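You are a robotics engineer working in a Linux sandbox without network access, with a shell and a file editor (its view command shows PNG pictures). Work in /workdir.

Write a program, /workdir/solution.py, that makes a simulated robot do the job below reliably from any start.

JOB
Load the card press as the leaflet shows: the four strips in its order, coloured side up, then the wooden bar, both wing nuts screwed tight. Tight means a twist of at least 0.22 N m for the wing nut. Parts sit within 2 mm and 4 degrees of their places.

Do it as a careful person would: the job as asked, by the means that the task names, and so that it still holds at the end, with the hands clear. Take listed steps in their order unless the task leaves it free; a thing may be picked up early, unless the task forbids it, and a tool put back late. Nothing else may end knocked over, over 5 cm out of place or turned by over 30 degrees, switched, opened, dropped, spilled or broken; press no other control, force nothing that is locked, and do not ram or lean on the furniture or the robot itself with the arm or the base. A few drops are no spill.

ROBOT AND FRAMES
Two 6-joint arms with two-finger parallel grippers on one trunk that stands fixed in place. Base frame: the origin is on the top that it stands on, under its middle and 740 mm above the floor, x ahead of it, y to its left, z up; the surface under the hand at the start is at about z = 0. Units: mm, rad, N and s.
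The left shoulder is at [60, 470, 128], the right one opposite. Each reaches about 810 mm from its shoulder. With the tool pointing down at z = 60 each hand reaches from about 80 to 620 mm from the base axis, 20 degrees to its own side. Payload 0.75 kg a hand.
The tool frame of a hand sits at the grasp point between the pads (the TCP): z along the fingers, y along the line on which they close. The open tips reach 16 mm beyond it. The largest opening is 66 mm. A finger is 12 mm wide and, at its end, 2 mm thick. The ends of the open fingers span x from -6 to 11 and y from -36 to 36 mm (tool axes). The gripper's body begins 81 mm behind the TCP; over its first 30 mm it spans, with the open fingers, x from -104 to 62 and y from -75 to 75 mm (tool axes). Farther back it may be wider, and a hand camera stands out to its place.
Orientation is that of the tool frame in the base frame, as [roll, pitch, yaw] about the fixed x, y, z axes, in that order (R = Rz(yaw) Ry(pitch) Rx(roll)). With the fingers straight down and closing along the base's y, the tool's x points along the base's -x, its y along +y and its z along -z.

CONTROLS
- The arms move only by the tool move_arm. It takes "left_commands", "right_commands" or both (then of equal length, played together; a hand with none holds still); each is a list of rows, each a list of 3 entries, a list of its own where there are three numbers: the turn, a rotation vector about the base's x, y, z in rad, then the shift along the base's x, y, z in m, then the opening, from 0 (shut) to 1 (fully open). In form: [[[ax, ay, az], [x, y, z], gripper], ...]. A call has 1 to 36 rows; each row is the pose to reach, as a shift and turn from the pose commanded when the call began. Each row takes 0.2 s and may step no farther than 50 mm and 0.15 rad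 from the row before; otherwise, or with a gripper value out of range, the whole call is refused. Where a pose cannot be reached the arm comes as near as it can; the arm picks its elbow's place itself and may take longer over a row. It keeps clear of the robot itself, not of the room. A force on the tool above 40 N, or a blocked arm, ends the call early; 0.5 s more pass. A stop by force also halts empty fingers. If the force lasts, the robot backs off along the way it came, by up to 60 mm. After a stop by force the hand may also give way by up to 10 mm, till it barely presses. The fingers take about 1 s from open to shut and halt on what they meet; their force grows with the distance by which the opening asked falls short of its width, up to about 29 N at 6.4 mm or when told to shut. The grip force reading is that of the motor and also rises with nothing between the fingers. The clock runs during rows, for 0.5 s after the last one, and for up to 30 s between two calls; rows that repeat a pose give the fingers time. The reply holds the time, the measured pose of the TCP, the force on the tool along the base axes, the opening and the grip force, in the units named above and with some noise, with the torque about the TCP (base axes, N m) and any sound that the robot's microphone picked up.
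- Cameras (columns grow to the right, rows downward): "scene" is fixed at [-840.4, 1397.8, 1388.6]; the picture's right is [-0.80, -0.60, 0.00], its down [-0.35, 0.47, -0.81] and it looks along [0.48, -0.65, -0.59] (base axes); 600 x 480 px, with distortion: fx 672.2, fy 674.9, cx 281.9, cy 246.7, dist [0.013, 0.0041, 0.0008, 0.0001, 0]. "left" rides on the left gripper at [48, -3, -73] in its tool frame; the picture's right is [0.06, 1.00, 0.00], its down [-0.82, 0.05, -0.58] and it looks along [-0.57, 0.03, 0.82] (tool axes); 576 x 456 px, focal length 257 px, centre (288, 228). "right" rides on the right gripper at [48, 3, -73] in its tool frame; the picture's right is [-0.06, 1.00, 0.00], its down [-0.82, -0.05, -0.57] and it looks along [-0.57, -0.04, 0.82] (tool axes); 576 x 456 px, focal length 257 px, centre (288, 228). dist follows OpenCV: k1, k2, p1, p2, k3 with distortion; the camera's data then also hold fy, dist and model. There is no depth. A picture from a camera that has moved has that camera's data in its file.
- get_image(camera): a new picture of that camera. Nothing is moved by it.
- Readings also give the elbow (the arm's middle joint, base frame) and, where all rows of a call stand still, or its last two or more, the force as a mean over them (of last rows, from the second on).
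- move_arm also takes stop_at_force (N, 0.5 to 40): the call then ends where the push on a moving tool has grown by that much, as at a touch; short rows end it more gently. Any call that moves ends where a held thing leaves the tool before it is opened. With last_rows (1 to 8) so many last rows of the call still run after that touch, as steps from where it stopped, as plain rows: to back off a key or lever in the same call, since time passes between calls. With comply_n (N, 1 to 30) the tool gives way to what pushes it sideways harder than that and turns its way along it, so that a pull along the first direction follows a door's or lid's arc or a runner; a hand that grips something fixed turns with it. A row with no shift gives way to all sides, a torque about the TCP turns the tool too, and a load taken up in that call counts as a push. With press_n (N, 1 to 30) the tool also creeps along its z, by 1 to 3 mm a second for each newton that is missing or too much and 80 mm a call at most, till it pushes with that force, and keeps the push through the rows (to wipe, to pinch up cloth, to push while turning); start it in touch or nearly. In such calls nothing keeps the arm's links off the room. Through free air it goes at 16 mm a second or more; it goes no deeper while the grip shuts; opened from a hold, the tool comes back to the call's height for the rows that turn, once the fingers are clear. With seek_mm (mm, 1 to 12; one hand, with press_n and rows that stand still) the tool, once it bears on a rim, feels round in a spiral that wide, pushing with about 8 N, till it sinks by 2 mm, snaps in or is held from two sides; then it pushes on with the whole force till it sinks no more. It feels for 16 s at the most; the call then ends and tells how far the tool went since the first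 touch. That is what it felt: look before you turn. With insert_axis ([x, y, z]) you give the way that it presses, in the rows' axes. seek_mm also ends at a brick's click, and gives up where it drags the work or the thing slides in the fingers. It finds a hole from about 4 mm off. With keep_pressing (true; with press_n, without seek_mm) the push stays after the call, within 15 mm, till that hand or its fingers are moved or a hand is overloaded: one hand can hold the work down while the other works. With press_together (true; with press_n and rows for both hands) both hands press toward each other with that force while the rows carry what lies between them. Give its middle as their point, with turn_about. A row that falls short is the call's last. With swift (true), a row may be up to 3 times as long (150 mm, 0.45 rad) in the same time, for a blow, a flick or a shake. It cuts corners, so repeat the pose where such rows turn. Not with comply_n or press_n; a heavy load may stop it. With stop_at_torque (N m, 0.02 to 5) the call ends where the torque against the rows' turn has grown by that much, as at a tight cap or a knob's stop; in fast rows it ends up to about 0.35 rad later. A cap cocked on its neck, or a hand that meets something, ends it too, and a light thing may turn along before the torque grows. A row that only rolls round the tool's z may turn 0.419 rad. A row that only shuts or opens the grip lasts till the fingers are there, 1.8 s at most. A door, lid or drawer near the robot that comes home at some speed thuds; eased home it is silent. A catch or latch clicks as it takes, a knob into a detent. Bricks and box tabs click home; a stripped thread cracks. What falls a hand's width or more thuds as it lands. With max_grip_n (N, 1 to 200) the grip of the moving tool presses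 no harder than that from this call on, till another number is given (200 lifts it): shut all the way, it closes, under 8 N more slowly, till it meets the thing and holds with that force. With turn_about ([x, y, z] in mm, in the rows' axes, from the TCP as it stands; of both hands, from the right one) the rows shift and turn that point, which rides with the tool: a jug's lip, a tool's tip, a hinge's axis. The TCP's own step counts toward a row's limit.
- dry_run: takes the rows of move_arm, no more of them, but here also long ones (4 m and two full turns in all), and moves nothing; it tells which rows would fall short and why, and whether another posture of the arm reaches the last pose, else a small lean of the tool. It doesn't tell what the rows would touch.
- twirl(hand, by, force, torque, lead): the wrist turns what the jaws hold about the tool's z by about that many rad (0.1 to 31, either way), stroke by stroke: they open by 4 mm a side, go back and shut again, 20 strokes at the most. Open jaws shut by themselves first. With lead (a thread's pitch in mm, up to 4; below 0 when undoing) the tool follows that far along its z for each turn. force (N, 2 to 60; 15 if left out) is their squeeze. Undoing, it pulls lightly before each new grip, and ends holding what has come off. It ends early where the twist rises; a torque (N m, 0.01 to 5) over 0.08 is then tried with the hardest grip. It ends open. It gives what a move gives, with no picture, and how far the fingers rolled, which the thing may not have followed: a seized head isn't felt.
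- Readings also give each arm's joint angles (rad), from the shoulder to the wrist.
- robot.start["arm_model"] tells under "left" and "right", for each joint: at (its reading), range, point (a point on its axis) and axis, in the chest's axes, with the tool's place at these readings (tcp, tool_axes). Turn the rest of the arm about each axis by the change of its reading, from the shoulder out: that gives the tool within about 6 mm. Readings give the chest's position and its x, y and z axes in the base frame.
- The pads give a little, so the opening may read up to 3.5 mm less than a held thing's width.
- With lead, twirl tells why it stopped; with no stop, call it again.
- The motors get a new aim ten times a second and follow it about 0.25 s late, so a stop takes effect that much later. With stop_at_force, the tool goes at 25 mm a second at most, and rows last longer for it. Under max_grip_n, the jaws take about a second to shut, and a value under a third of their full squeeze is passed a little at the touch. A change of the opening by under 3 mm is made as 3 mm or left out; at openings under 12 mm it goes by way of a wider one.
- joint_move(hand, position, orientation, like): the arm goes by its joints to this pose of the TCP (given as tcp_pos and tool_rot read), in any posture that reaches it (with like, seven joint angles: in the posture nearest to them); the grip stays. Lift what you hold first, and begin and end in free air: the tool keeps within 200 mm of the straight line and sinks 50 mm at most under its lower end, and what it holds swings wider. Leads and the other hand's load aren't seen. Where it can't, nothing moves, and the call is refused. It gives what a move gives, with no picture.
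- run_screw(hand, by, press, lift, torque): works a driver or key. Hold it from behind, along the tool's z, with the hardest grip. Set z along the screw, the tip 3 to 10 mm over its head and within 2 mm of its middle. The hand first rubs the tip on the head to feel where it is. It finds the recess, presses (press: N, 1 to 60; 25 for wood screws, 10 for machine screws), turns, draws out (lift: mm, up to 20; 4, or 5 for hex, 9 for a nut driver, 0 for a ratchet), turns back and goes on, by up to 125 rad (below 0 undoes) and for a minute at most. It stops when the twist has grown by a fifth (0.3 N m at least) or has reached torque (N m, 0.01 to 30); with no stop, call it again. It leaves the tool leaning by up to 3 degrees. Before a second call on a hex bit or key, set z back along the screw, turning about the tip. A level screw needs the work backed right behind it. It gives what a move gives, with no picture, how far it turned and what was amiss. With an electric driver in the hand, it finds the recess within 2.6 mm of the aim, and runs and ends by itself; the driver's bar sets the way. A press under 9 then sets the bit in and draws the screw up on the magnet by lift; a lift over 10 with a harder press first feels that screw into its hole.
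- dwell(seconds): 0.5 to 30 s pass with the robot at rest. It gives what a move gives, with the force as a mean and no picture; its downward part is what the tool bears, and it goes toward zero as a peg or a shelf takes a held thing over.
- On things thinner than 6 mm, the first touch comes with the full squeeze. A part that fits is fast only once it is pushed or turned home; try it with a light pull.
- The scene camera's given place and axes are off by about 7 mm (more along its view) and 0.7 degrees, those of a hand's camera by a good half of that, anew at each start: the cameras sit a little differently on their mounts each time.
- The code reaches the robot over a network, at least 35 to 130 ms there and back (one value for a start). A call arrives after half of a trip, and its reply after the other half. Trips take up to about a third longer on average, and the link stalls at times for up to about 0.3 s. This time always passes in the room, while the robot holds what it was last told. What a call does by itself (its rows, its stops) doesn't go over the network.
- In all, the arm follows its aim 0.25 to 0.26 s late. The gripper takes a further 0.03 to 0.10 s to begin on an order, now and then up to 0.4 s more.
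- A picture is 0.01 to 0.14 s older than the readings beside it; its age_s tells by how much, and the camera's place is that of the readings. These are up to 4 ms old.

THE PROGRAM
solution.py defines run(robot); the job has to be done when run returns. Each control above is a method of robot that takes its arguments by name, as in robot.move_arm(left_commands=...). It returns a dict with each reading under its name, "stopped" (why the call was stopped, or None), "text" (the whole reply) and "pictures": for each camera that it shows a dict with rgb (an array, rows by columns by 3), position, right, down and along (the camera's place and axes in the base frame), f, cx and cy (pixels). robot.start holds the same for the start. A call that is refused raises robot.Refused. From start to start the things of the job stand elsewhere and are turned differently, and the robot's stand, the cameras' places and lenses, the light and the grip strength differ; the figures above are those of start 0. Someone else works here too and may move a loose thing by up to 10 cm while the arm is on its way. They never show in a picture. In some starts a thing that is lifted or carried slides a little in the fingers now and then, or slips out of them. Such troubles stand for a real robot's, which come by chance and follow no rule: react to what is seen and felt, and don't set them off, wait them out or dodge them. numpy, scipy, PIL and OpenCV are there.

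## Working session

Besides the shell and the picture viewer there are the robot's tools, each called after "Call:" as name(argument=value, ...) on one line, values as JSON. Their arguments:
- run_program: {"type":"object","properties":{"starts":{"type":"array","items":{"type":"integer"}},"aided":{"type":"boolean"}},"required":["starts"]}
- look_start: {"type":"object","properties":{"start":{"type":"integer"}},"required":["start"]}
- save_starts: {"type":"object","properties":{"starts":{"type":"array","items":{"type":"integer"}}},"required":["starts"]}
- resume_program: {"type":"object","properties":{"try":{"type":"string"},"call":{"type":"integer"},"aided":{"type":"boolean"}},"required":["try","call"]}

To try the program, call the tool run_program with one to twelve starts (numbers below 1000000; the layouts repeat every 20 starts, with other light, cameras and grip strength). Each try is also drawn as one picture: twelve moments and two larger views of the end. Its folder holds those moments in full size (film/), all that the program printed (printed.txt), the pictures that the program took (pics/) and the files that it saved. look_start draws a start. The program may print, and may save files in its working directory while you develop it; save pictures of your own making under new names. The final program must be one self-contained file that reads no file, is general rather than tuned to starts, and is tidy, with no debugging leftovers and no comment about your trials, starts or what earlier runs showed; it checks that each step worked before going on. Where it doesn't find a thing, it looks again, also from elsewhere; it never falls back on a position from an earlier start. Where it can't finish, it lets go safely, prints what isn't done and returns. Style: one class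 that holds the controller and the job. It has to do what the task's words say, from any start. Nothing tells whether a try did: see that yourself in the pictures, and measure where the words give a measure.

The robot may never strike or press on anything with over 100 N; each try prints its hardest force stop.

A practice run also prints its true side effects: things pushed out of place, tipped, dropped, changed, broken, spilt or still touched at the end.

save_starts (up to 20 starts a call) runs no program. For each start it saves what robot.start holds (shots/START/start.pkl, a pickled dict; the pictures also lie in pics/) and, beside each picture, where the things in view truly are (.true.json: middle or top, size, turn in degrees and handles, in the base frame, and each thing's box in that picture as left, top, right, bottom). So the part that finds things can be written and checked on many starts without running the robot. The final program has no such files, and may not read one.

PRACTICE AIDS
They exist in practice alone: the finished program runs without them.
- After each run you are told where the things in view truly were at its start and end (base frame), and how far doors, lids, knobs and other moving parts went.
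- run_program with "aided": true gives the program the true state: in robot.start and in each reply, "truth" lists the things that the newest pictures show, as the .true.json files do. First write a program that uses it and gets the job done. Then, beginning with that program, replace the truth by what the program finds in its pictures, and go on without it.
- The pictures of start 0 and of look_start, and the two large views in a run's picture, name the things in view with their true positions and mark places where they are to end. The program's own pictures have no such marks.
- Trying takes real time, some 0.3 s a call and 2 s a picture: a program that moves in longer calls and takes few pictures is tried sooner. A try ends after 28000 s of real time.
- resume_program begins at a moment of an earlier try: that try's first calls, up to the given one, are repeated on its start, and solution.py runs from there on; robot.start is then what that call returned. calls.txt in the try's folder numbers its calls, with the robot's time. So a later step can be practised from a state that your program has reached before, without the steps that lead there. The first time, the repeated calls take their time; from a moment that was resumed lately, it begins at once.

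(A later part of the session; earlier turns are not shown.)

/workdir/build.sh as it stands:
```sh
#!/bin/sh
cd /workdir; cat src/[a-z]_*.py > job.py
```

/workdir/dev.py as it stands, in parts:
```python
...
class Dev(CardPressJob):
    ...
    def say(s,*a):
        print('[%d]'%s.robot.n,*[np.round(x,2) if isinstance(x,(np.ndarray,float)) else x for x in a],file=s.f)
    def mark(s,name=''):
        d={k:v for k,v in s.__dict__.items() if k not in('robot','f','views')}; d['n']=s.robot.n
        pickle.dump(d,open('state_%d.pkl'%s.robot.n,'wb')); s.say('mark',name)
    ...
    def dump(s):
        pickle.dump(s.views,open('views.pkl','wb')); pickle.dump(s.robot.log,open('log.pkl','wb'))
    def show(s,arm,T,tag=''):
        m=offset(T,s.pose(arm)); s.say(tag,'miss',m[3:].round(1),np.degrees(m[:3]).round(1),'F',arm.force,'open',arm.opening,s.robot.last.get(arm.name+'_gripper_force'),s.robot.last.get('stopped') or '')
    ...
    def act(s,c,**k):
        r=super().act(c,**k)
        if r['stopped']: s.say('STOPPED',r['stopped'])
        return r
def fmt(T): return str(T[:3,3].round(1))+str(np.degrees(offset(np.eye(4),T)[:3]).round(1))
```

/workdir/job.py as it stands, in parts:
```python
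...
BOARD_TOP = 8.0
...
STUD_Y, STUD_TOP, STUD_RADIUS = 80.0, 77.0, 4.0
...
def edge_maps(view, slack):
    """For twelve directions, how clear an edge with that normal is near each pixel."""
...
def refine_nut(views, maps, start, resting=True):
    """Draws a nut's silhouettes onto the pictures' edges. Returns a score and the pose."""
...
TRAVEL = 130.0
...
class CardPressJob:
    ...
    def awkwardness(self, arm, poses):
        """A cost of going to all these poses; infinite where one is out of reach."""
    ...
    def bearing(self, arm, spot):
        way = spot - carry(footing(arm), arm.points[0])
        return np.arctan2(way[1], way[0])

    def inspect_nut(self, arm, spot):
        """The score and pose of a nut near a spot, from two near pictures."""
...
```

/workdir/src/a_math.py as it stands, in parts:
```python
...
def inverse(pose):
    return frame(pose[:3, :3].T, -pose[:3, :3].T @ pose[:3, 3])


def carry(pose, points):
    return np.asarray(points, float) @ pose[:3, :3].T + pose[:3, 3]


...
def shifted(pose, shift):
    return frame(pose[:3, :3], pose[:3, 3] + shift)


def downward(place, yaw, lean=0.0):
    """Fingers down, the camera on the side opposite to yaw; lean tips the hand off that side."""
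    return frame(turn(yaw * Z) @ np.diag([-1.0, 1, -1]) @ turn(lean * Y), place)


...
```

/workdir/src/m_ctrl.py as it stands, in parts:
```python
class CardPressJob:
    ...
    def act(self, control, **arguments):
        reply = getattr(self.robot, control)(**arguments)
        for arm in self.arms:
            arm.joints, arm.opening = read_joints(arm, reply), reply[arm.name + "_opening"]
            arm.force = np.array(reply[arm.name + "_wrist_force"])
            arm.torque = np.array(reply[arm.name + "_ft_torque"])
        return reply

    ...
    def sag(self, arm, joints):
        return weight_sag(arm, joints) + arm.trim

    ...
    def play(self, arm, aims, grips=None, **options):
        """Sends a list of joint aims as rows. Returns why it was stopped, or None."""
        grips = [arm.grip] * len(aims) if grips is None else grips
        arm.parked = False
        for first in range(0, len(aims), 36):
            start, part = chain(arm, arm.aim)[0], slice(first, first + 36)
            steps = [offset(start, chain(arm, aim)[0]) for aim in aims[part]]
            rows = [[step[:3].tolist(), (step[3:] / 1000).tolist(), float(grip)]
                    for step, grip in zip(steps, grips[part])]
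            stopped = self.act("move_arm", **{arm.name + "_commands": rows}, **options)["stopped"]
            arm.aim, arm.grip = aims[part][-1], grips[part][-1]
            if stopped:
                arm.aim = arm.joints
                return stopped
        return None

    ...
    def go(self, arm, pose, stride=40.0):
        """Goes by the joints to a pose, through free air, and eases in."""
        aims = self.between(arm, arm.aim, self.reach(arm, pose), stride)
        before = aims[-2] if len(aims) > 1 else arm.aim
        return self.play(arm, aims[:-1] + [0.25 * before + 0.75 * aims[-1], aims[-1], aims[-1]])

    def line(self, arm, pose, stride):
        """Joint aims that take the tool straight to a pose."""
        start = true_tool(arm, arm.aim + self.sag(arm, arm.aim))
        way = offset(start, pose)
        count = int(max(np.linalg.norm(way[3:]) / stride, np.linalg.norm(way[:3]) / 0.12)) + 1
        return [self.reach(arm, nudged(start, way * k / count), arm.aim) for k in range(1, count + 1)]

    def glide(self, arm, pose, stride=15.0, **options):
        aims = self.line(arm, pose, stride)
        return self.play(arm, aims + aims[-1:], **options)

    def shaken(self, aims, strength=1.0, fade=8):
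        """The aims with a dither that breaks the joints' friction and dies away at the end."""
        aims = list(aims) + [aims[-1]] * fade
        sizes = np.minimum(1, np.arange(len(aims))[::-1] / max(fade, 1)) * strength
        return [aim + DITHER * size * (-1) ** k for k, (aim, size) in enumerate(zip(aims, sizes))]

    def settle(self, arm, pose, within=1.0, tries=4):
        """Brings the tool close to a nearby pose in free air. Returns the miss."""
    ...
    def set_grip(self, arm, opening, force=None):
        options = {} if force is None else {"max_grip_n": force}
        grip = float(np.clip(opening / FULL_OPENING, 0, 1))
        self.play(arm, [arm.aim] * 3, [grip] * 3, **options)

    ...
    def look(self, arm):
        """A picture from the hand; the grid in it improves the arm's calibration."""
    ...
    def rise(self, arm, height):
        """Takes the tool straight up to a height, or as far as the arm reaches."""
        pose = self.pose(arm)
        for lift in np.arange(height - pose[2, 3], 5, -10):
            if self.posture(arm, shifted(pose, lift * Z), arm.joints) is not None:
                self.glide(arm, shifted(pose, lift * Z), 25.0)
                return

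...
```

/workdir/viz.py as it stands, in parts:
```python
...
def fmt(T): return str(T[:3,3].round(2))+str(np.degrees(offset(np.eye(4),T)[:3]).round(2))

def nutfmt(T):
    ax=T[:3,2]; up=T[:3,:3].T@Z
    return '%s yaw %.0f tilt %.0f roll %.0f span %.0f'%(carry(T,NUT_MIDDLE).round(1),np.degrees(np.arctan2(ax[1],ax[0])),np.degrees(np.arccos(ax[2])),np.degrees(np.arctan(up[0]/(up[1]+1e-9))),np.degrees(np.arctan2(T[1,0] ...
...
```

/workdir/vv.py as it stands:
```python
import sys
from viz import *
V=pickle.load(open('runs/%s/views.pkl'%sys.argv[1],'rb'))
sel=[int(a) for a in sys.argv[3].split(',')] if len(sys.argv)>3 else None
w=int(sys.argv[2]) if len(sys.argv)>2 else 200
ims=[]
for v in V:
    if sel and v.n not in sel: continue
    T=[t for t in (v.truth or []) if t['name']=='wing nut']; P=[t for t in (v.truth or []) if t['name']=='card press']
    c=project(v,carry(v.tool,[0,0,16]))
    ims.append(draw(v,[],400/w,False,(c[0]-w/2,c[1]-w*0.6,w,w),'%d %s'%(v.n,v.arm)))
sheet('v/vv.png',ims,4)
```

View /workdir/v/vv.png

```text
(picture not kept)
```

```bash
cd /workdir; python - <<'E'
import pickle
L=pickle.load(open('runs/014_start12/log.pkl','rb'))
for n,name,kw,r in L:
    if n in (258,259,264,265): print(n,name,r['stopped'],r['text'][:700],'\n')
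E
```

```text
258 move_arm None time_s: 519.0
left_tcp_pos: [337.8, 41.4, 135.3]
left_tool_rot: [-3.115, 0.278, 1.606]
left_wrist_force: [-2.2, 2.6, 1.2]
left_ft_torque: [0.01, 0.0, 0.03]
left_opening: 54.2
left_gripper_force: 0.0
left_joint angles: [0.925, 0.403, 0.0, 1.347, 0.194, 1.185, -0.668]
left_elbow: [164.1, 332.0, 381.1]
right_tcp_pos: [335.1, -76.1, 121.6]
right_tool_rot: [-3.098, -0.024, -0.583]
right_wrist_force: [-2.1, -3.2, -0.2]
right_ft_torque: [0.05, -0.01, -0.03]
right_opening: 39.5
right_gripper_force: 33.1
right_joint angles: [0.97, 0.421, 0.0, 1.34, -0.024, 1.337, -1.585]
right_elbow: [160.0, -324.0, 378.0]
right hand out of reach, approached as far as the arm can: row 1 (row 1: the arm would meet the 

259 move_arm None time_s: 519.8
left_tcp_pos: [337.9, 41.4, 135.3]
left_tool_rot: [-3.115, 0.278, 1.606]
left_wrist_force: [-0.5, 2.7, -0.4]
left_ft_torque: [0.06, 0.01, 0.02]
left_opening: 54.2
left_gripper_force: 0.1
left_joint angles: [0.925, 0.403, 0.0, 1.346, 0.194, 1.185, -0.668]
left_elbow: [164.1, 332.0, 381.1]
right_tcp_pos: [335.2, -76.0, 121.7]
right_tool_rot: [-3.098, -0.024, -0.583]
right_wrist_force: [-1.4, -2.6, 0.6]
right_ft_torque: [0.03, -0.01, 0.0]
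right_opening: 39.5
right_gripper_force: 32.7
right_joint angles: [0.97, 0.421, 0.0, 1.34, -0.024, 1.337, -1.585]
right_elbow: [160.0, -324.0, 378.0]
right hand out of reach, approached as far as the arm can: row 1 (row 1: the arm would meet the  

264 move_arm None time_s: 522.8
left_tcp_pos: [337.9, 41.2, 135.3]
left_tool_rot: [-3.115, 0.279, 1.606]
left_wrist_force: [-0.9, 1.4, 0.6]
left_ft_torque: [0.02, 0.02, 0.0]
left_opening: 54.2
left_gripper_force: 0.0
left_joint angles: [0.925, 0.403, 0.0, 1.346, 0.194, 1.183, -0.668]
left_elbow: [164.0, 332.0, 379.9]
right_tcp_pos: [335.6, -76.0, 121.0]
right_tool_rot: [-3.098, -0.024, -0.583]
right_wrist_force: [-1.7, -3.0, -0.7]
right_ft_torque: [0.0, 0.01, -0.02]
right_opening: 39.5
right_gripper_force: 33.5
right_joint angles: [0.97, 0.422, 0.0, 1.339, -0.024, 1.337, -1.585]
right_elbow: [159.9, -323.9, 377.2]
right hand out of reach, approached as far as the arm can: row 1 (row 1: the arm would meet the  

265 move_arm None time_s: 523.6
left_tcp_pos: [337.9, 41.1, 135.3]
left_tool_rot: [-3.115, 0.279, 1.606]
left_wrist_force: [-1.2, 2.3, 0.1]
left_ft_torque: [0.02, -0.01, -0.01]
left_opening: 54.2
left_gripper_force: 0.0
left_joint angles: [0.925, 0.405, 0.0, 1.346, 0.194, 1.183, -0.67]
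left_elbow: [164.0, 332.0, 379.9]
right_tcp_pos: [335.7, -75.9, 121.0]
right_tool_rot: [-3.098, -0.024, -0.583]
right_wrist_force: [-1.8, -2.2, 0.4]
right_ft_torque: [0.02, 0.01, -0.05]
right_opening: 39.5
right_gripper_force: 33.1
right_joint angles: [0.97, 0.422, 0.0, 1.339, -0.024, 1.337, -1.585]
right_elbow: [159.9, -323.9, 377.2]
right hand out of reach, approached as far as the arm can: row 1 (row 1: the arm would meet th 
```

```bash
cd /workdir; python - <<'E'
import pickle
L=pickle.load(open('runs/014_start12/log.pkl','rb'))
for n,name,kw,r in L:
    if n in (258,): print(n,name,r['stopped'],r['text'][560:],'\n',list(r.keys()))
E
```

```text
258 move_arm None  -1.585]
right_elbow: [160.0, -324.0, 378.0]
right hand out of reach, approached as far as the arm can: row 1 (row 1: the arm would meet the other arm; short by 13.0 mm and 0.017 rad)
right joints allow a turn about the tool's z of: [4.538, -1.396]
chest position: [0.1, 0.0, 127.8]
chest axes: [[1.0, 0.0, 0.0], [0.0, 1.0, 0.0], [0.0, 0.0, 1.0]] 
 ['stopped', 'text', 'time_s', 'left_tcp_pos', 'left_tool_rot', 'left_wrist_force', 'left_ft_torque', 'left_opening', 'left_gripper_force', 'left_joint angles', 'left_elbow', 'right_tcp_pos', 'right_tool_rot', 'right_wrist_force', 'right_ft_torque', 'right_opening', 'right_gripper_force', 'right_joint angles', 'right_elbow', 'right hand out of reach, approached as far as the arm can', "right joints allow a turn about the tool's z of", 'chest position', 'chest axes', 'truth']
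```

```bash
cd /workdir; python - <<'E'
p='src/m_ctrl.py'; s=open(p).read()
s=s.replace('''            stopped = self.act("move_arm", **{arm.name + "_commands": rows}, **options)["stopped"]
            arm.aim, arm.grip = aims[part][-1], grips[part][-1]
            if stopped:
                arm.aim = arm.joints
                return stopped
''','''            reply = self.act("move_arm", **{arm.name + "_commands": rows}, **options)
            arm.aim, arm.grip = aims[part][-1], grips[part][-1]
            if reply["stopped"]:
                arm.aim = arm.joints
                return reply["stopped"]
            if "out of reach" in reply["text"]:
                arm.aim = arm.joints - self.sag(arm, arm.joints)
                return "out of reach"
''')
open(p,'w').write(s)
p='dev.py'; s=open(p).read()
s=s.replace("""        if r['stopped']: s.say('STOPPED',r['stopped'])
""","""        if r['stopped']: s.say('STOPPED',r['stopped'])
        std=('time_s','left_','right_','chest','joints allow','truth')
        extra=[l for l in r['text'].split('\\n') if l.strip() and not l.startswith(std) and 'joints allow' not in l]
        if extra: s.say('TEXT',extra)
""")
open(p,'w').write(s)
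E
./build.sh
cat > solution.py <<'E'
import sys; sys.path.insert(0,'/workdir')
from dev import *
from viz import nutfmt
def run(robot):
    j=Dev(robot,'/workdir/runs/014_start12/state_253.pkl')
    try:
        L,a=j.left,j.right
        tr=lambda:j.say([(t['centre'],t['yaw'],t['tilt'],t['foot_top_z']) for t in j.robot.truth if t['name']=='wing nut'][:1])
        stud=carry(j.press,[0,-80,STUD_TOP])
        T=downward(stud+22*Z,j.bearing(a,stud)+np.pi/2)
        off=carry(T,j.ingrip[:3,3])-stud; T=shifted(T,-off)
        j.go(a,shifted(T,25*Z)); j.look(a); tr()
        j.settle(a,shifted(T,4*Z),0.7,4); j.look(a); tr(); j.T=T; j.mark()
        j.play(a,j.shaken(j.line(a,shifted(T,-5*Z),0.7),fade=6)); j.show(a,T,'down'); j.look(a); tr(); j.mark()
        e6=np.eye(6)[5]
        for k in range(2):
            j.play(a,[a.aim+e6*np.pi/2*i/5 for i in range(1,6)]); j.show(a,T,'turn'); j.say(a.torque,a.joints-a.aim); j.look(a); tr()
        j.mark()
        j.set_grip(a,50); j.show(a,T,'open'); j.look(a); tr()
    finally: j.dump()
E
```

```text
(no output)
```

Call:
resume_program(try="014_start12", call=253, aided=true)

```text
start 12: the program ran to its end; ended at 536 s after 15 calls; force stops 0; side effects: press nut0 is still touched; picture: runs/015_start12/film.png
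truly, at the start (base frame, mm): card strip middle [324.0, -245.0, 20.0], turned -90.0 degrees; card strip middle [414.0, 235.0, 20.0], turned -90.0 degrees; card strip middle [324.0, 235.0, 20.0], turned -90.0 degrees; card strip middle [414.0, -245.0, 20.0], turned -90.0 degrees; press bar middle [158.0, 207.0, 16.0], turned 29.0 degrees; wing nut middle [196.0, -138.0, 16.0], turned -71.0 degrees; wing nut middle [249.0, -331.0, 16.0], turned 150.0 degrees; card press middle [339.0, -5.0, 43.0], turned -90.0 degrees; press board middle [319.0, -5.0, 9.0], turned -90.0 degrees; leaflet middle [589.0, -17.0, 133.0], turned -91.0 degrees
truly, at the end (base frame, mm): card strip middle [339.0, -5.0, 37.0], turned -90.0 degrees; card strip middle [339.0, -4.0, 40.0], turned -90.0 degrees; card strip middle [340.0, -4.0, 43.0], turned -90.0 degrees; card strip middle [339.0, -4.0, 46.0], turned -90.0 degrees; press bar middle [339.0, -4.0, 57.0], turned 90.0 degrees; wing nut middle [335.0, -88.0, 87.0], turned 55.0 degrees; wing nut middle [251.0, -332.0, 16.0], turned 150.0 degrees; card press middle [339.0, -5.0, 43.0], turned -90.0 degrees; press board middle [319.0, -5.0, 9.0], turned -90.0 degrees; leaflet middle [589.0, -17.0, 133.0], turned -91.0 degrees
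```

```bash
cd /workdir; cat runs/015_start12/dev.txt; python vv.py 015_start12 220
```

```text
[255] [([339.0, -85.0, 113.0], -125.0, 0, [103.0, 123.0])]
[259]   settle 4 [0.5 0.7 2.8] [ 0.3 -0.2 -0. ]
[260] [([339.0, -85.0, 88.0], -125.0, 0, [78.0, 98.0])]
[260] mark 
[261] down miss [ 0.9 -0.  -2.2] [ 0.3 -0.1  0.1] F [0.3 0.8 0.1] open 37.4 32.9 
[262] [([341.0, -84.0, 89.0], -125.0, 12, [74.0, 103.0])]
[262] mark 
[263] turn miss [ 1.2  0.1 -2.3] [  0.5  -0.  -89.6] F [2.  2.5 1. ] open 37.4 33.2 
[263] [-0.02  0.04  0.06] [ 0.    0.   -0.   -0.    0.02 -0.01]
[264] [([340.0, -86.0, 89.0], 145.0, 12, [74.0, 103.0])]
[265] turn miss [ 0.2 -1.1 -2.5] [   0.    -0.1 -179.7] F [ 0.8 -0.2  0.7] open 37.4 33.4 
[265] [0.02 0.03 0.03] [ 0.    0.   -0.   -0.    0.02 -0.01]
[266] [([337.0, -86.0, 89.0], 55.0, 12, [74.0, 103.0])]
[266] mark 
[267] open miss [ 0.4 -0.3 -3. ] [ -0.3  -0.3 180. ] F [ 0.5  1.  -0.5] open 50.4 0.0 
[268] [([335.0, -88.0, 87.0], 55.0, 5, [75.0, 99.0])]
```

View /workdir/v/vv.png

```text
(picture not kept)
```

```bash
cd /workdir; cat > solution.py <<'E'
import sys; sys.path.insert(0,'/workdir')
from dev import *
from viz import nutfmt
def run(robot):
    j=Dev(robot,'/workdir/runs/015_start12/state_260.pkl')
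    try:
        L,a=j.left,j.right; T=j.T
        tr=lambda:j.say([(t['centre'],t['yaw'],t['tilt'],t['foot_top_z']) for t in j.robot.truth if t['name']=='wing nut'][:1])
        j.show(a,T,'start')
        for d in (2,0,-2,-4,-6):
            j.glide(a,shifted(T,d*Z),1.0); j.show(a,T,'down %d'%d); j.say((a.joints-a.aim-j.sag(a,a.joints))*1000)
        j.look(a); tr(); j.mark()
        e6=np.eye(6)[5]
        for k in range(4):
            j.play(a,[a.aim+e6*np.pi/3*i/5 for i in range(1,6)]); j.show(a,T,'turn'); j.say(a.torque,(a.joints-a.aim)*1000); j.look(a); tr()
        j.mark()
        j.set_grip(a,50); j.show(a,T,'open'); j.look(a); tr()
    finally: j.dump()
E
```

```text
(no output)
```

Call:
resume_program(try="015_start12", call=260, aided=true)

```text
start 12: the program ran to its end; ended at 541 s after 16 calls; force stops 0; side effects: press nut0 is still touched; picture: runs/016_start12/film.png
truly, at the start (base frame, mm): card strip middle [324.0, -245.0, 20.0], turned -90.0 degrees; card strip middle [414.0, 235.0, 20.0], turned -90.0 degrees; card strip middle [324.0, 235.0, 20.0], turned -90.0 degrees; card strip middle [414.0, -245.0, 20.0], turned -90.0 degrees; press bar middle [158.0, 207.0, 16.0], turned 29.0 degrees; wing nut middle [196.0, -138.0, 16.0], turned -71.0 degrees; wing nut middle [249.0, -331.0, 16.0], turned 150.0 degrees; card press middle [339.0, -5.0, 43.0], turned -90.0 degrees; press board middle [319.0, -5.0, 9.0], turned -90.0 degrees; leaflet middle [589.0, -17.0, 133.0], turned -91.0 degrees
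truly, at the end (base frame, mm): card strip middle [339.0, -5.0, 37.0], turned -90.0 degrees; card strip middle [339.0, -4.0, 40.0], turned -90.0 degrees; card strip middle [340.0, -4.0, 43.0], turned -90.0 degrees; card strip middle [339.0, -4.0, 46.0], turned -90.0 degrees; press bar middle [339.0, -4.0, 57.0], turned 90.0 degrees; wing nut middle [327.0, -82.0, 90.0], turned -4.0 degrees; wing nut middle [251.0, -332.0, 16.0], turned 150.0 degrees; card press middle [339.0, -5.0, 43.0], turned -90.0 degrees; press board middle [319.0, -5.0, 9.0], turned -90.0 degrees; leaflet middle [589.0, -17.0, 133.0], turned -91.0 degrees
```

```bash
cd /workdir; cat runs/016_start12/dev.txt; python vv.py 016_start12 220
```

```text
[260] start miss [-0.5 -0.7  1.2] [-0.3  0.2  0. ] F [ 1.   1.9 -1. ] open 39.5 33.0 
[261] down 2 miss [-0.4 -0.6  1.4] [-0.3  0.1  0. ] F [ 1.   1.6 -0.3] open 39.5 33.3 
[261] [ 0.57  2.   -1.15 -1.55  4.97  0.28]
[262] down 0 miss [-0.  -0.2  1.3] [-0.2  0.   0.1] F [1.  0.5 0.1] open 39.5 32.9 
[262] [ 0.36  0.17 -4.82 -1.28  7.56 -0.38]
[263] down -2 miss [0.9 0.7 1.2] [ 0.1 -0.2  0. ] F [0.  2.1 0.5] open 39.5 33.1 
[263] [ 0.18 -1.65 -8.34 -2.09  6.22  0.09]
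[264] down -4 miss [ 0.8  0.8 -0.4] [ 0.2 -0.3  0. ] F [1.7 2.6 1.2] open 38.1 32.8 
[264] [ 0.45 -3.41 -6.87 -1.97  4.89  0.24]
[265] down -6 miss [ 0.5  0.3 -2.2] [ 0.2 -0.3  0. ] F [ 0.8  1.7 -0.4] open 37.4 33.1 
[265] [ 0.36 -5.48 -4.04 -2.    3.72  0.24]
[266] [([341.0, -83.0, 88.0], -125.0, 11, [74.0, 102.0])]
[266] mark 
[267] turn miss [-0.9 -1.1 -3.3] [ -0.    0.  -59.2] F [-2.2 -2.1 -1.6] open 27.3 33.1 
[267] [ 0.03 -0.03  0.06] [  3.65   2.38   2.24  -0.78  24.18 -13.25]
[268] [([341.0, -87.0, 100.0], 173.0, 45, [78.0, 122.0])]
[269] turn miss [ 0.3 -0.4 -3.4] [   0.4    0.  -119.6] F [-0.7 -0.7  0.1] open 27.3 33.5 
[269] [ 0.02 -0.04  0.05] [ 3.32  3.45  0.95 -2.8  19.29 -5.53]
[270] [([338.0, -89.0, 100.0], 112.0, 46, [78.0, 122.0])]
[271] turn miss [ 0.  -0.  -3.3] [   0.2    0.3 -179.7] F [0.7 0.7 0. ] open 27.3 33.4 
[271] [-0.05  0.04  0.06] [ 3.05  3.85 -0.14 -0.07 19.78 -5.46]
[272] [([335.0, -86.0, 100.0], 52.0, 45, [78.0, 122.0])]
[273] turn miss [ 0.3  0.2 -3.4] [ -0.   -0.4 120.5] F [ 0.5  0.8 -0.1] open 27.3 33.1 
[273] [-0.07  0.02  0.06] [ 2.86  3.8   0.19 -0.38 17.3  -9.61]
[274] [([335.0, -82.0, 100.0], -7.0, 45, [78.0, 122.0])]
[274] mark 
[275] open miss [-0.7 -0.3 -3.5] [  0.2  -0.  120.3] F [-1.6 -2.1 -0.4] open 50.0 0.1 
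[276] [([327.0, -82.0, 90.0], -4.0, 33, [70.0, 109.0])]
```

View /workdir/v/vv.png

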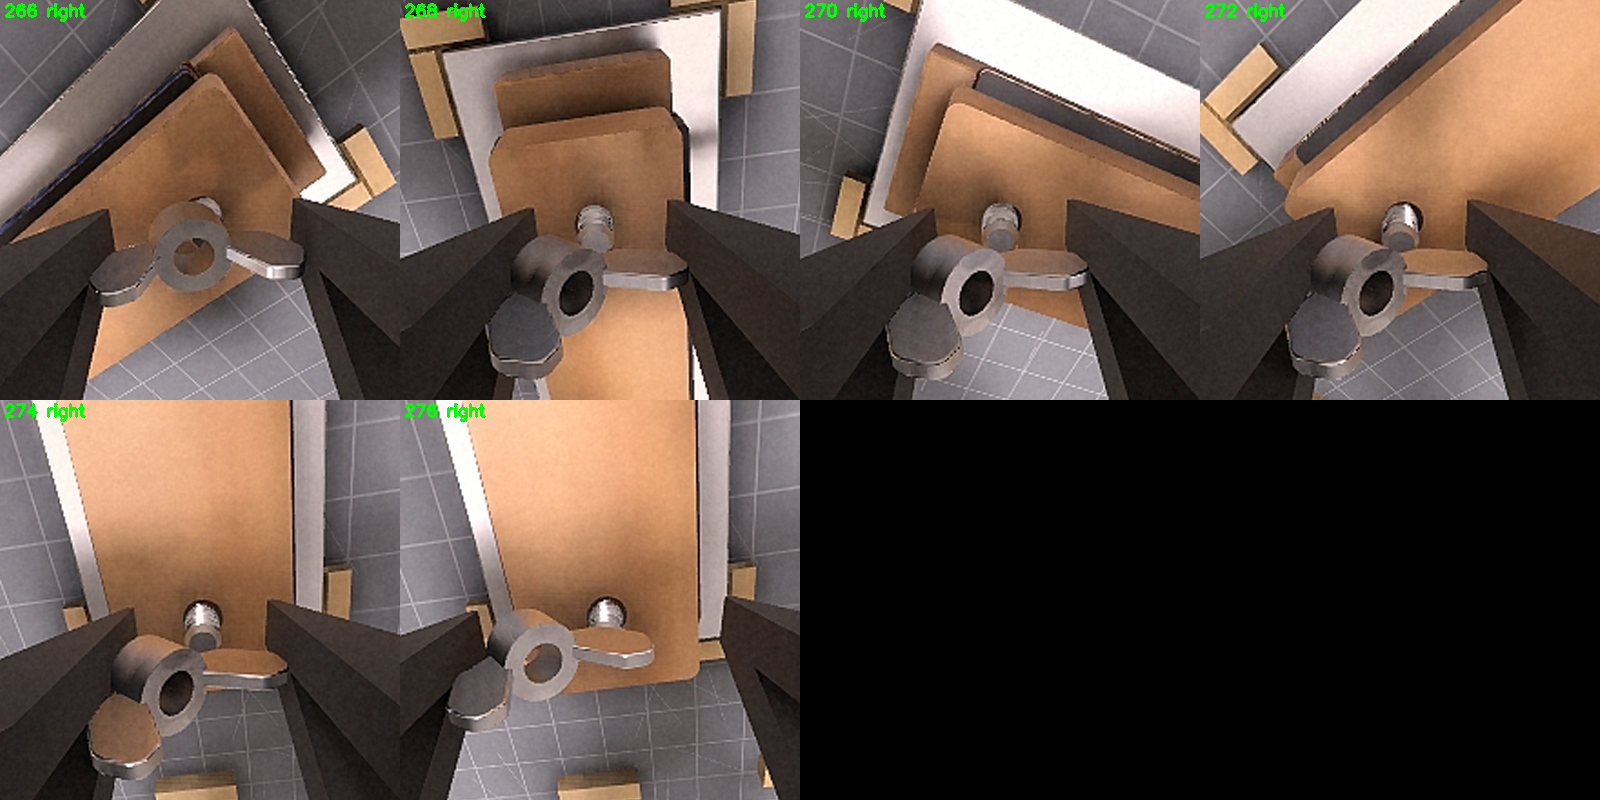

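```bash
cd /workdir; cat > solution.py <<'E'
import sys; sys.path.insert(0,'/workdir')
from dev import *
from viz import nutfmt
def run(robot):
    j=Dev(robot,'/workdir/runs/013_start12/state_232.pkl')
    try:
        L,a=j.left,j.right
        tr=lambda:j.say([(t['centre'],t['yaw'],t['tilt'],t['foot_top_z']) for t in j.robot.truth if t['name']=='wing nut'][:1])
        j.set_grip(a,66)
        sc,N=j.inspect_nut(a,np.array([-125,-112,16.])); j.say(sc,nutfmt(N)); tr()
        span=np.arctan2(N[1,0],N[0,0])
        G=min([downward(N[:3,3]*[1,1,0]+(BOARD_TOP+17)*Z,span+s) for s in (0,np.pi)],key=lambda G:j.awkwardness(a,[G]))
        j.go(a,shifted(G,40*Z)); j.set_grip(a,34); j.settle(a,shifted(G,12*Z),1.0,3); v=j.look(a)
        j.settle(a,G,0.8,4); v=j.look(a); tr()
        j.set_grip(a,0,200); j.show(a,G,'grip'); v=j.look(a); tr()
        sc,N2=refine_nut([v],[edge_maps(v,0)],N); j.say(sc,nutfmt(N2),fmt(inverse(v.tool)@N2))
        j.rise(a,TRAVEL); v2=j.look(a); tr()
        sc,N3=refine_nut([v2],[edge_maps(v2,0)],v2.tool@inverse(v.tool)@N2,False); j.say(sc,nutfmt(N3),fmt(inverse(v2.tool)@N3))
        j.ingrip=inverse(v.tool)@N2
        j.mark()
        stud=carry(j.press,[0,-80,STUD_TOP])
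        T=downward(stud+22*Z,j.bearing(a,stud)+np.pi*0.7)
        off=carry(T,j.ingrip[:3,3])-stud; T=shifted(T,-off)
        j.go(a,shifted(T,25*Z)); j.look(a); tr()
        j.settle(a,shifted(T,6*Z),0.7,4); j.look(a); tr(); j.T=T; j.mark()
        for d in (2,0,-2,-4,-6):
            j.glide(a,shifted(T,d*Z),1.0); j.show(a,T,'down %d'%d); j.say((a.joints-a.aim-j.sag(a,a.joints))*1000)
        j.look(a); tr(); j.mark()
        e6=np.eye(6)[5]
        for k in range(4):
            j.play(a,[a.aim+e6*np.pi/3*i/5 for i in range(1,6)]); j.show(a,T,'turn'); j.say(a.torque,(a.joints-a.aim)*1000); j.look(a); tr()
        j.mark()
        j.set_grip(a,50); j.show(a,T,'open'); j.look(a); tr()
    finally: j.dump()
E
```

```text
(no output)
```

Call:
resume_program(try="013_start12", call=232, aided=true)

```text
start 12: the program ran to its end; ended at 547 s after 44 calls; force stops 0; side effects: none; picture: runs/017_start12/film.png
truly, at the start (base frame, mm): card strip middle [324.0, -245.0, 20.0], turned -90.0 degrees; card strip middle [414.0, 235.0, 20.0], turned -90.0 degrees; card strip middle [324.0, 235.0, 20.0], turned -90.0 degrees; card strip middle [414.0, -245.0, 20.0], turned -90.0 degrees; press bar middle [158.0, 207.0, 16.0], turned 29.0 degrees; wing nut middle [196.0, -138.0, 16.0], turned -71.0 degrees; wing nut middle [249.0, -331.0, 16.0], turned 150.0 degrees; card press middle [339.0, -5.0, 43.0], turned -90.0 degrees; press board middle [319.0, -5.0, 9.0], turned -90.0 degrees; leaflet middle [589.0, -17.0, 133.0], turned -91.0 degrees
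truly, at the end (base frame, mm): card strip middle [339.0, -5.0, 37.0], turned -90.0 degrees; card strip middle [339.0, -4.0, 40.0], turned -90.0 degrees; card strip middle [340.0, -4.0, 43.0], turned -90.0 degrees; card strip middle [339.0, -4.0, 46.0], turned -90.0 degrees; press bar middle [339.0, -4.0, 57.0], turned 90.0 degrees; wing nut middle [353.0, -80.0, 73.0], turned 106.0 degrees; wing nut middle [251.0, -332.0, 16.0], turned 150.0 degrees; card press middle [339.0, -5.0, 43.0], turned -90.0 degrees; press board middle [319.0, -5.0, 9.0], turned -90.0 degrees; leaflet middle [589.0, -17.0, 133.0], turned -91.0 degrees
```

```bash
cd /workdir; cat runs/017_start12/dev.txt; python vv.py 017_start12 220
```

```text
[239] 0.65136623 [-126.3 -112.5   18.1] yaw 3 tilt 0 roll -83 span -170
[239] [([213.0, -118.0, 18.0], -170.0, 0, [8.0, 28.0])]
[244]   settle 3 [1.4 0.7 1.7] [ 0.2 -0.2 -0.2]
[248]   settle 3 [0.4 0.3 0.1] [ 0.  -0.1  0.2]
[249] [([213.0, -118.0, 18.0], -170.0, 0, [8.0, 28.0])]
[250] grip miss [-0.3 -0.3 -0.1] [-0.   0.  -0.2] F [0.3 0.1 1.6] open 14.7 32.9 
[251] [([213.0, -118.0, 18.0], -170.0, 0, [8.0, 28.0])]
[251] 0.54775643 [-126.2 -112.7   18.1] yaw -162 tilt 1 roll 82 span -170 [-0.7  0.2 17.1][179.9  -0.3   1.2]
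[253] [([212.0, -120.0, 114.0], -170.0, 1, [103.0, 124.0])]
[253] 0.32911146 [-127.5 -115.2  114. ] yaw 111 tilt 1 roll -11 span -170 [-0.5  0.1 16.4][-179.9   -0.5   -1.7]
[253] mark 
[255] [([338.0, -85.0, 110.0], 1.0, 0, [100.0, 120.0])]
[259]   settle 4 [-0.2 -0.3  2.4] [ 0.1 -0.   0.1]
[260] [([340.0, -84.0, 91.0], 1.0, 0, [81.0, 101.0])]
[260] mark 
[261] down 2 miss [0.7 0.9 3.7] [ 0.  -0.1 -0.1] F [0.6 1.5 0.1] open 14.7 32.7 
[261] [ 0.21  1.49 -8.29 -0.75  5.31  1.51]
[262] down 0 miss [1.  1.3 2.8] [ 0.3 -0.2 -0.1] F [1.3 2.5 0.8] open 14.7 33.1 
[262] [ 0.08 -0.77 -8.62 -0.42  3.68  1.38]
[263] down -2 miss [1.4 1.8 2.7] [ 0.4 -0.3 -0.1] F [2.  1.9 0. ] open 14.7 33.0 
[263] [  0.33  -2.38 -12.23  -0.9    6.03   1.52]
[264] down -4 miss [1.  1.4 0.7] [ 0.4 -0.3 -0.1] F [0.6 2.  0.9] open 14.7 33.4 
[264] [ 0.37 -4.39 -9.2  -0.88  4.81  1.58]
[265] down -6 miss [ 1.1  1.9 -0.4] [ 0.5 -0.4 -0.1] F [1.  0.6 4.2] open 14.7 33.0 
[265] [ 0.72 -6.18 -9.37 -0.65  3.55  1.71]
[266] [([341.0, -83.0, 87.0], 1.0, 1, [77.0, 98.0])]
[266] mark 
[267] turn miss [ 3.5 -0.9 -0.1] [  0.6  -0.  -59.7] F [ 0.8 -0.6  1.6] open 14.7 32.9 
[267] [-0.01 -0.01  0.06] [-4.86  2.19 -8.14 -1.83 28.08 -9.73]
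[268] [([343.0, -85.0, 87.0], -59.0, 1, [77.0, 98.0])]
[269] turn miss [ 3.5 -1.4 -0. ] [   0.8    0.3 -119.7] F [ 0.5 -0.8  2.4] open 14.7 33.1 
[269] [0.02 0.02 0.08] [-4.86 -1.2  -2.87 -3.09 23.31 -9.8 ]
[270] [([344.0, -86.0, 87.0], -119.0, 1, [77.0, 98.0])]
[271] turn miss [ 3.6 -1.4 -0. ] [   0.9    0.8 -179.7] F [ 1.  -0.6  5. ] open 14.7 32.8 
[271] [-0.09  0.08  0.05] [-4.68 -1.17 -2.98 -3.87 22.84 -8.53]
[272] [([344.0, -86.0, 87.0], -179.0, 1, [77.0, 98.0])]
[273] turn miss [ 3.2 -1.7 -0.2] [ -0.3  -0.6 120.1] F [-0.2 -0.9  1.3] open 14.7 32.9 
[273] [ 0.05 -0.02  0.01] [-4.65 -0.82 -2.95 -3.6  25.09 -5.9 ]
[274] [([343.0, -86.0, 87.0], 121.0, 1, [77.0, 97.0])]
[274] mark 
[275] open miss [ 2.6 -1.3 -0.3] [ -0.1  -0.6 120. ] F [0.8 0.2 0.6] open 49.7 0.1 
[276] [([353.0, -80.0, 73.0], 106.0, 90, [59.0, 87.0])]
```

View /workdir/v/vv.png

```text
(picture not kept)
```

```bash
cd /workdir; cat > solution.py <<'E'
import sys; sys.path.insert(0,'/workdir')
from dev import *
from viz import nutfmt
def run(robot):
    j=Dev(robot,'/workdir/runs/017_start12/state_260.pkl')
    try:
        L,a=j.left,j.right; T=j.T
        tr=lambda:j.say([(t['centre'],t['yaw'],t['tilt'],t['foot_top_z']) for t in j.robot.truth if t['name']=='wing nut'][:1])
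        for d in (0,-3,-6):
            j.play(a,j.shaken(j.line(a,shifted(T,d*Z),0.7),fade=8)); j.show(a,T,'down %d'%d); j.say((a.joints-a.aim-j.sag(a,a.joints))*1000)
            j.look(a); tr()
        j.mark()
        e6=np.eye(6)[5]
        for k in range(4):
            j.play(a,[a.aim+e6*np.pi/3*i/5 for i in range(1,6)]); j.show(a,T,'turn'); j.say(a.torque,(a.joints-a.aim)*1000); j.look(a); tr()
        j.mark()
        j.set_grip(a,50); j.show(a,T,'open'); j.look(a); tr()
    finally: j.dump()
E
```

```text
(no output)
```

Call:
resume_program(try="017_start12", call=260, aided=true)

```text
start 12: the program ran to its end; ended at 551 s after 16 calls; force stops 0; side effects: none; picture: runs/018_start12/film.png
truly, at the start (base frame, mm): card strip middle [324.0, -245.0, 20.0], turned -90.0 degrees; card strip middle [414.0, 235.0, 20.0], turned -90.0 degrees; card strip middle [324.0, 235.0, 20.0], turned -90.0 degrees; card strip middle [414.0, -245.0, 20.0], turned -90.0 degrees; press bar middle [158.0, 207.0, 16.0], turned 29.0 degrees; wing nut middle [196.0, -138.0, 16.0], turned -71.0 degrees; wing nut middle [249.0, -331.0, 16.0], turned 150.0 degrees; card press middle [339.0, -5.0, 43.0], turned -90.0 degrees; press board middle [319.0, -5.0, 9.0], turned -90.0 degrees; leaflet middle [589.0, -17.0, 133.0], turned -91.0 degrees
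truly, at the end (base frame, mm): card strip middle [339.0, -5.0, 37.0], turned -90.0 degrees; card strip middle [339.0, -4.0, 40.0], turned -90.0 degrees; card strip middle [340.0, -4.0, 43.0], turned -90.0 degrees; card strip middle [339.0, -4.0, 46.0], turned -90.0 degrees; press bar middle [339.0, -4.0, 57.0], turned 90.0 degrees; wing nut middle [339.0, -85.0, 83.0], turned 122.0 degrees; wing nut middle [251.0, -332.0, 16.0], turned 150.0 degrees; card press middle [339.0, -5.0, 43.0], turned -90.0 degrees; press board middle [319.0, -5.0, 9.0], turned -90.0 degrees; leaflet middle [589.0, -17.0, 133.0], turned -91.0 degrees
```

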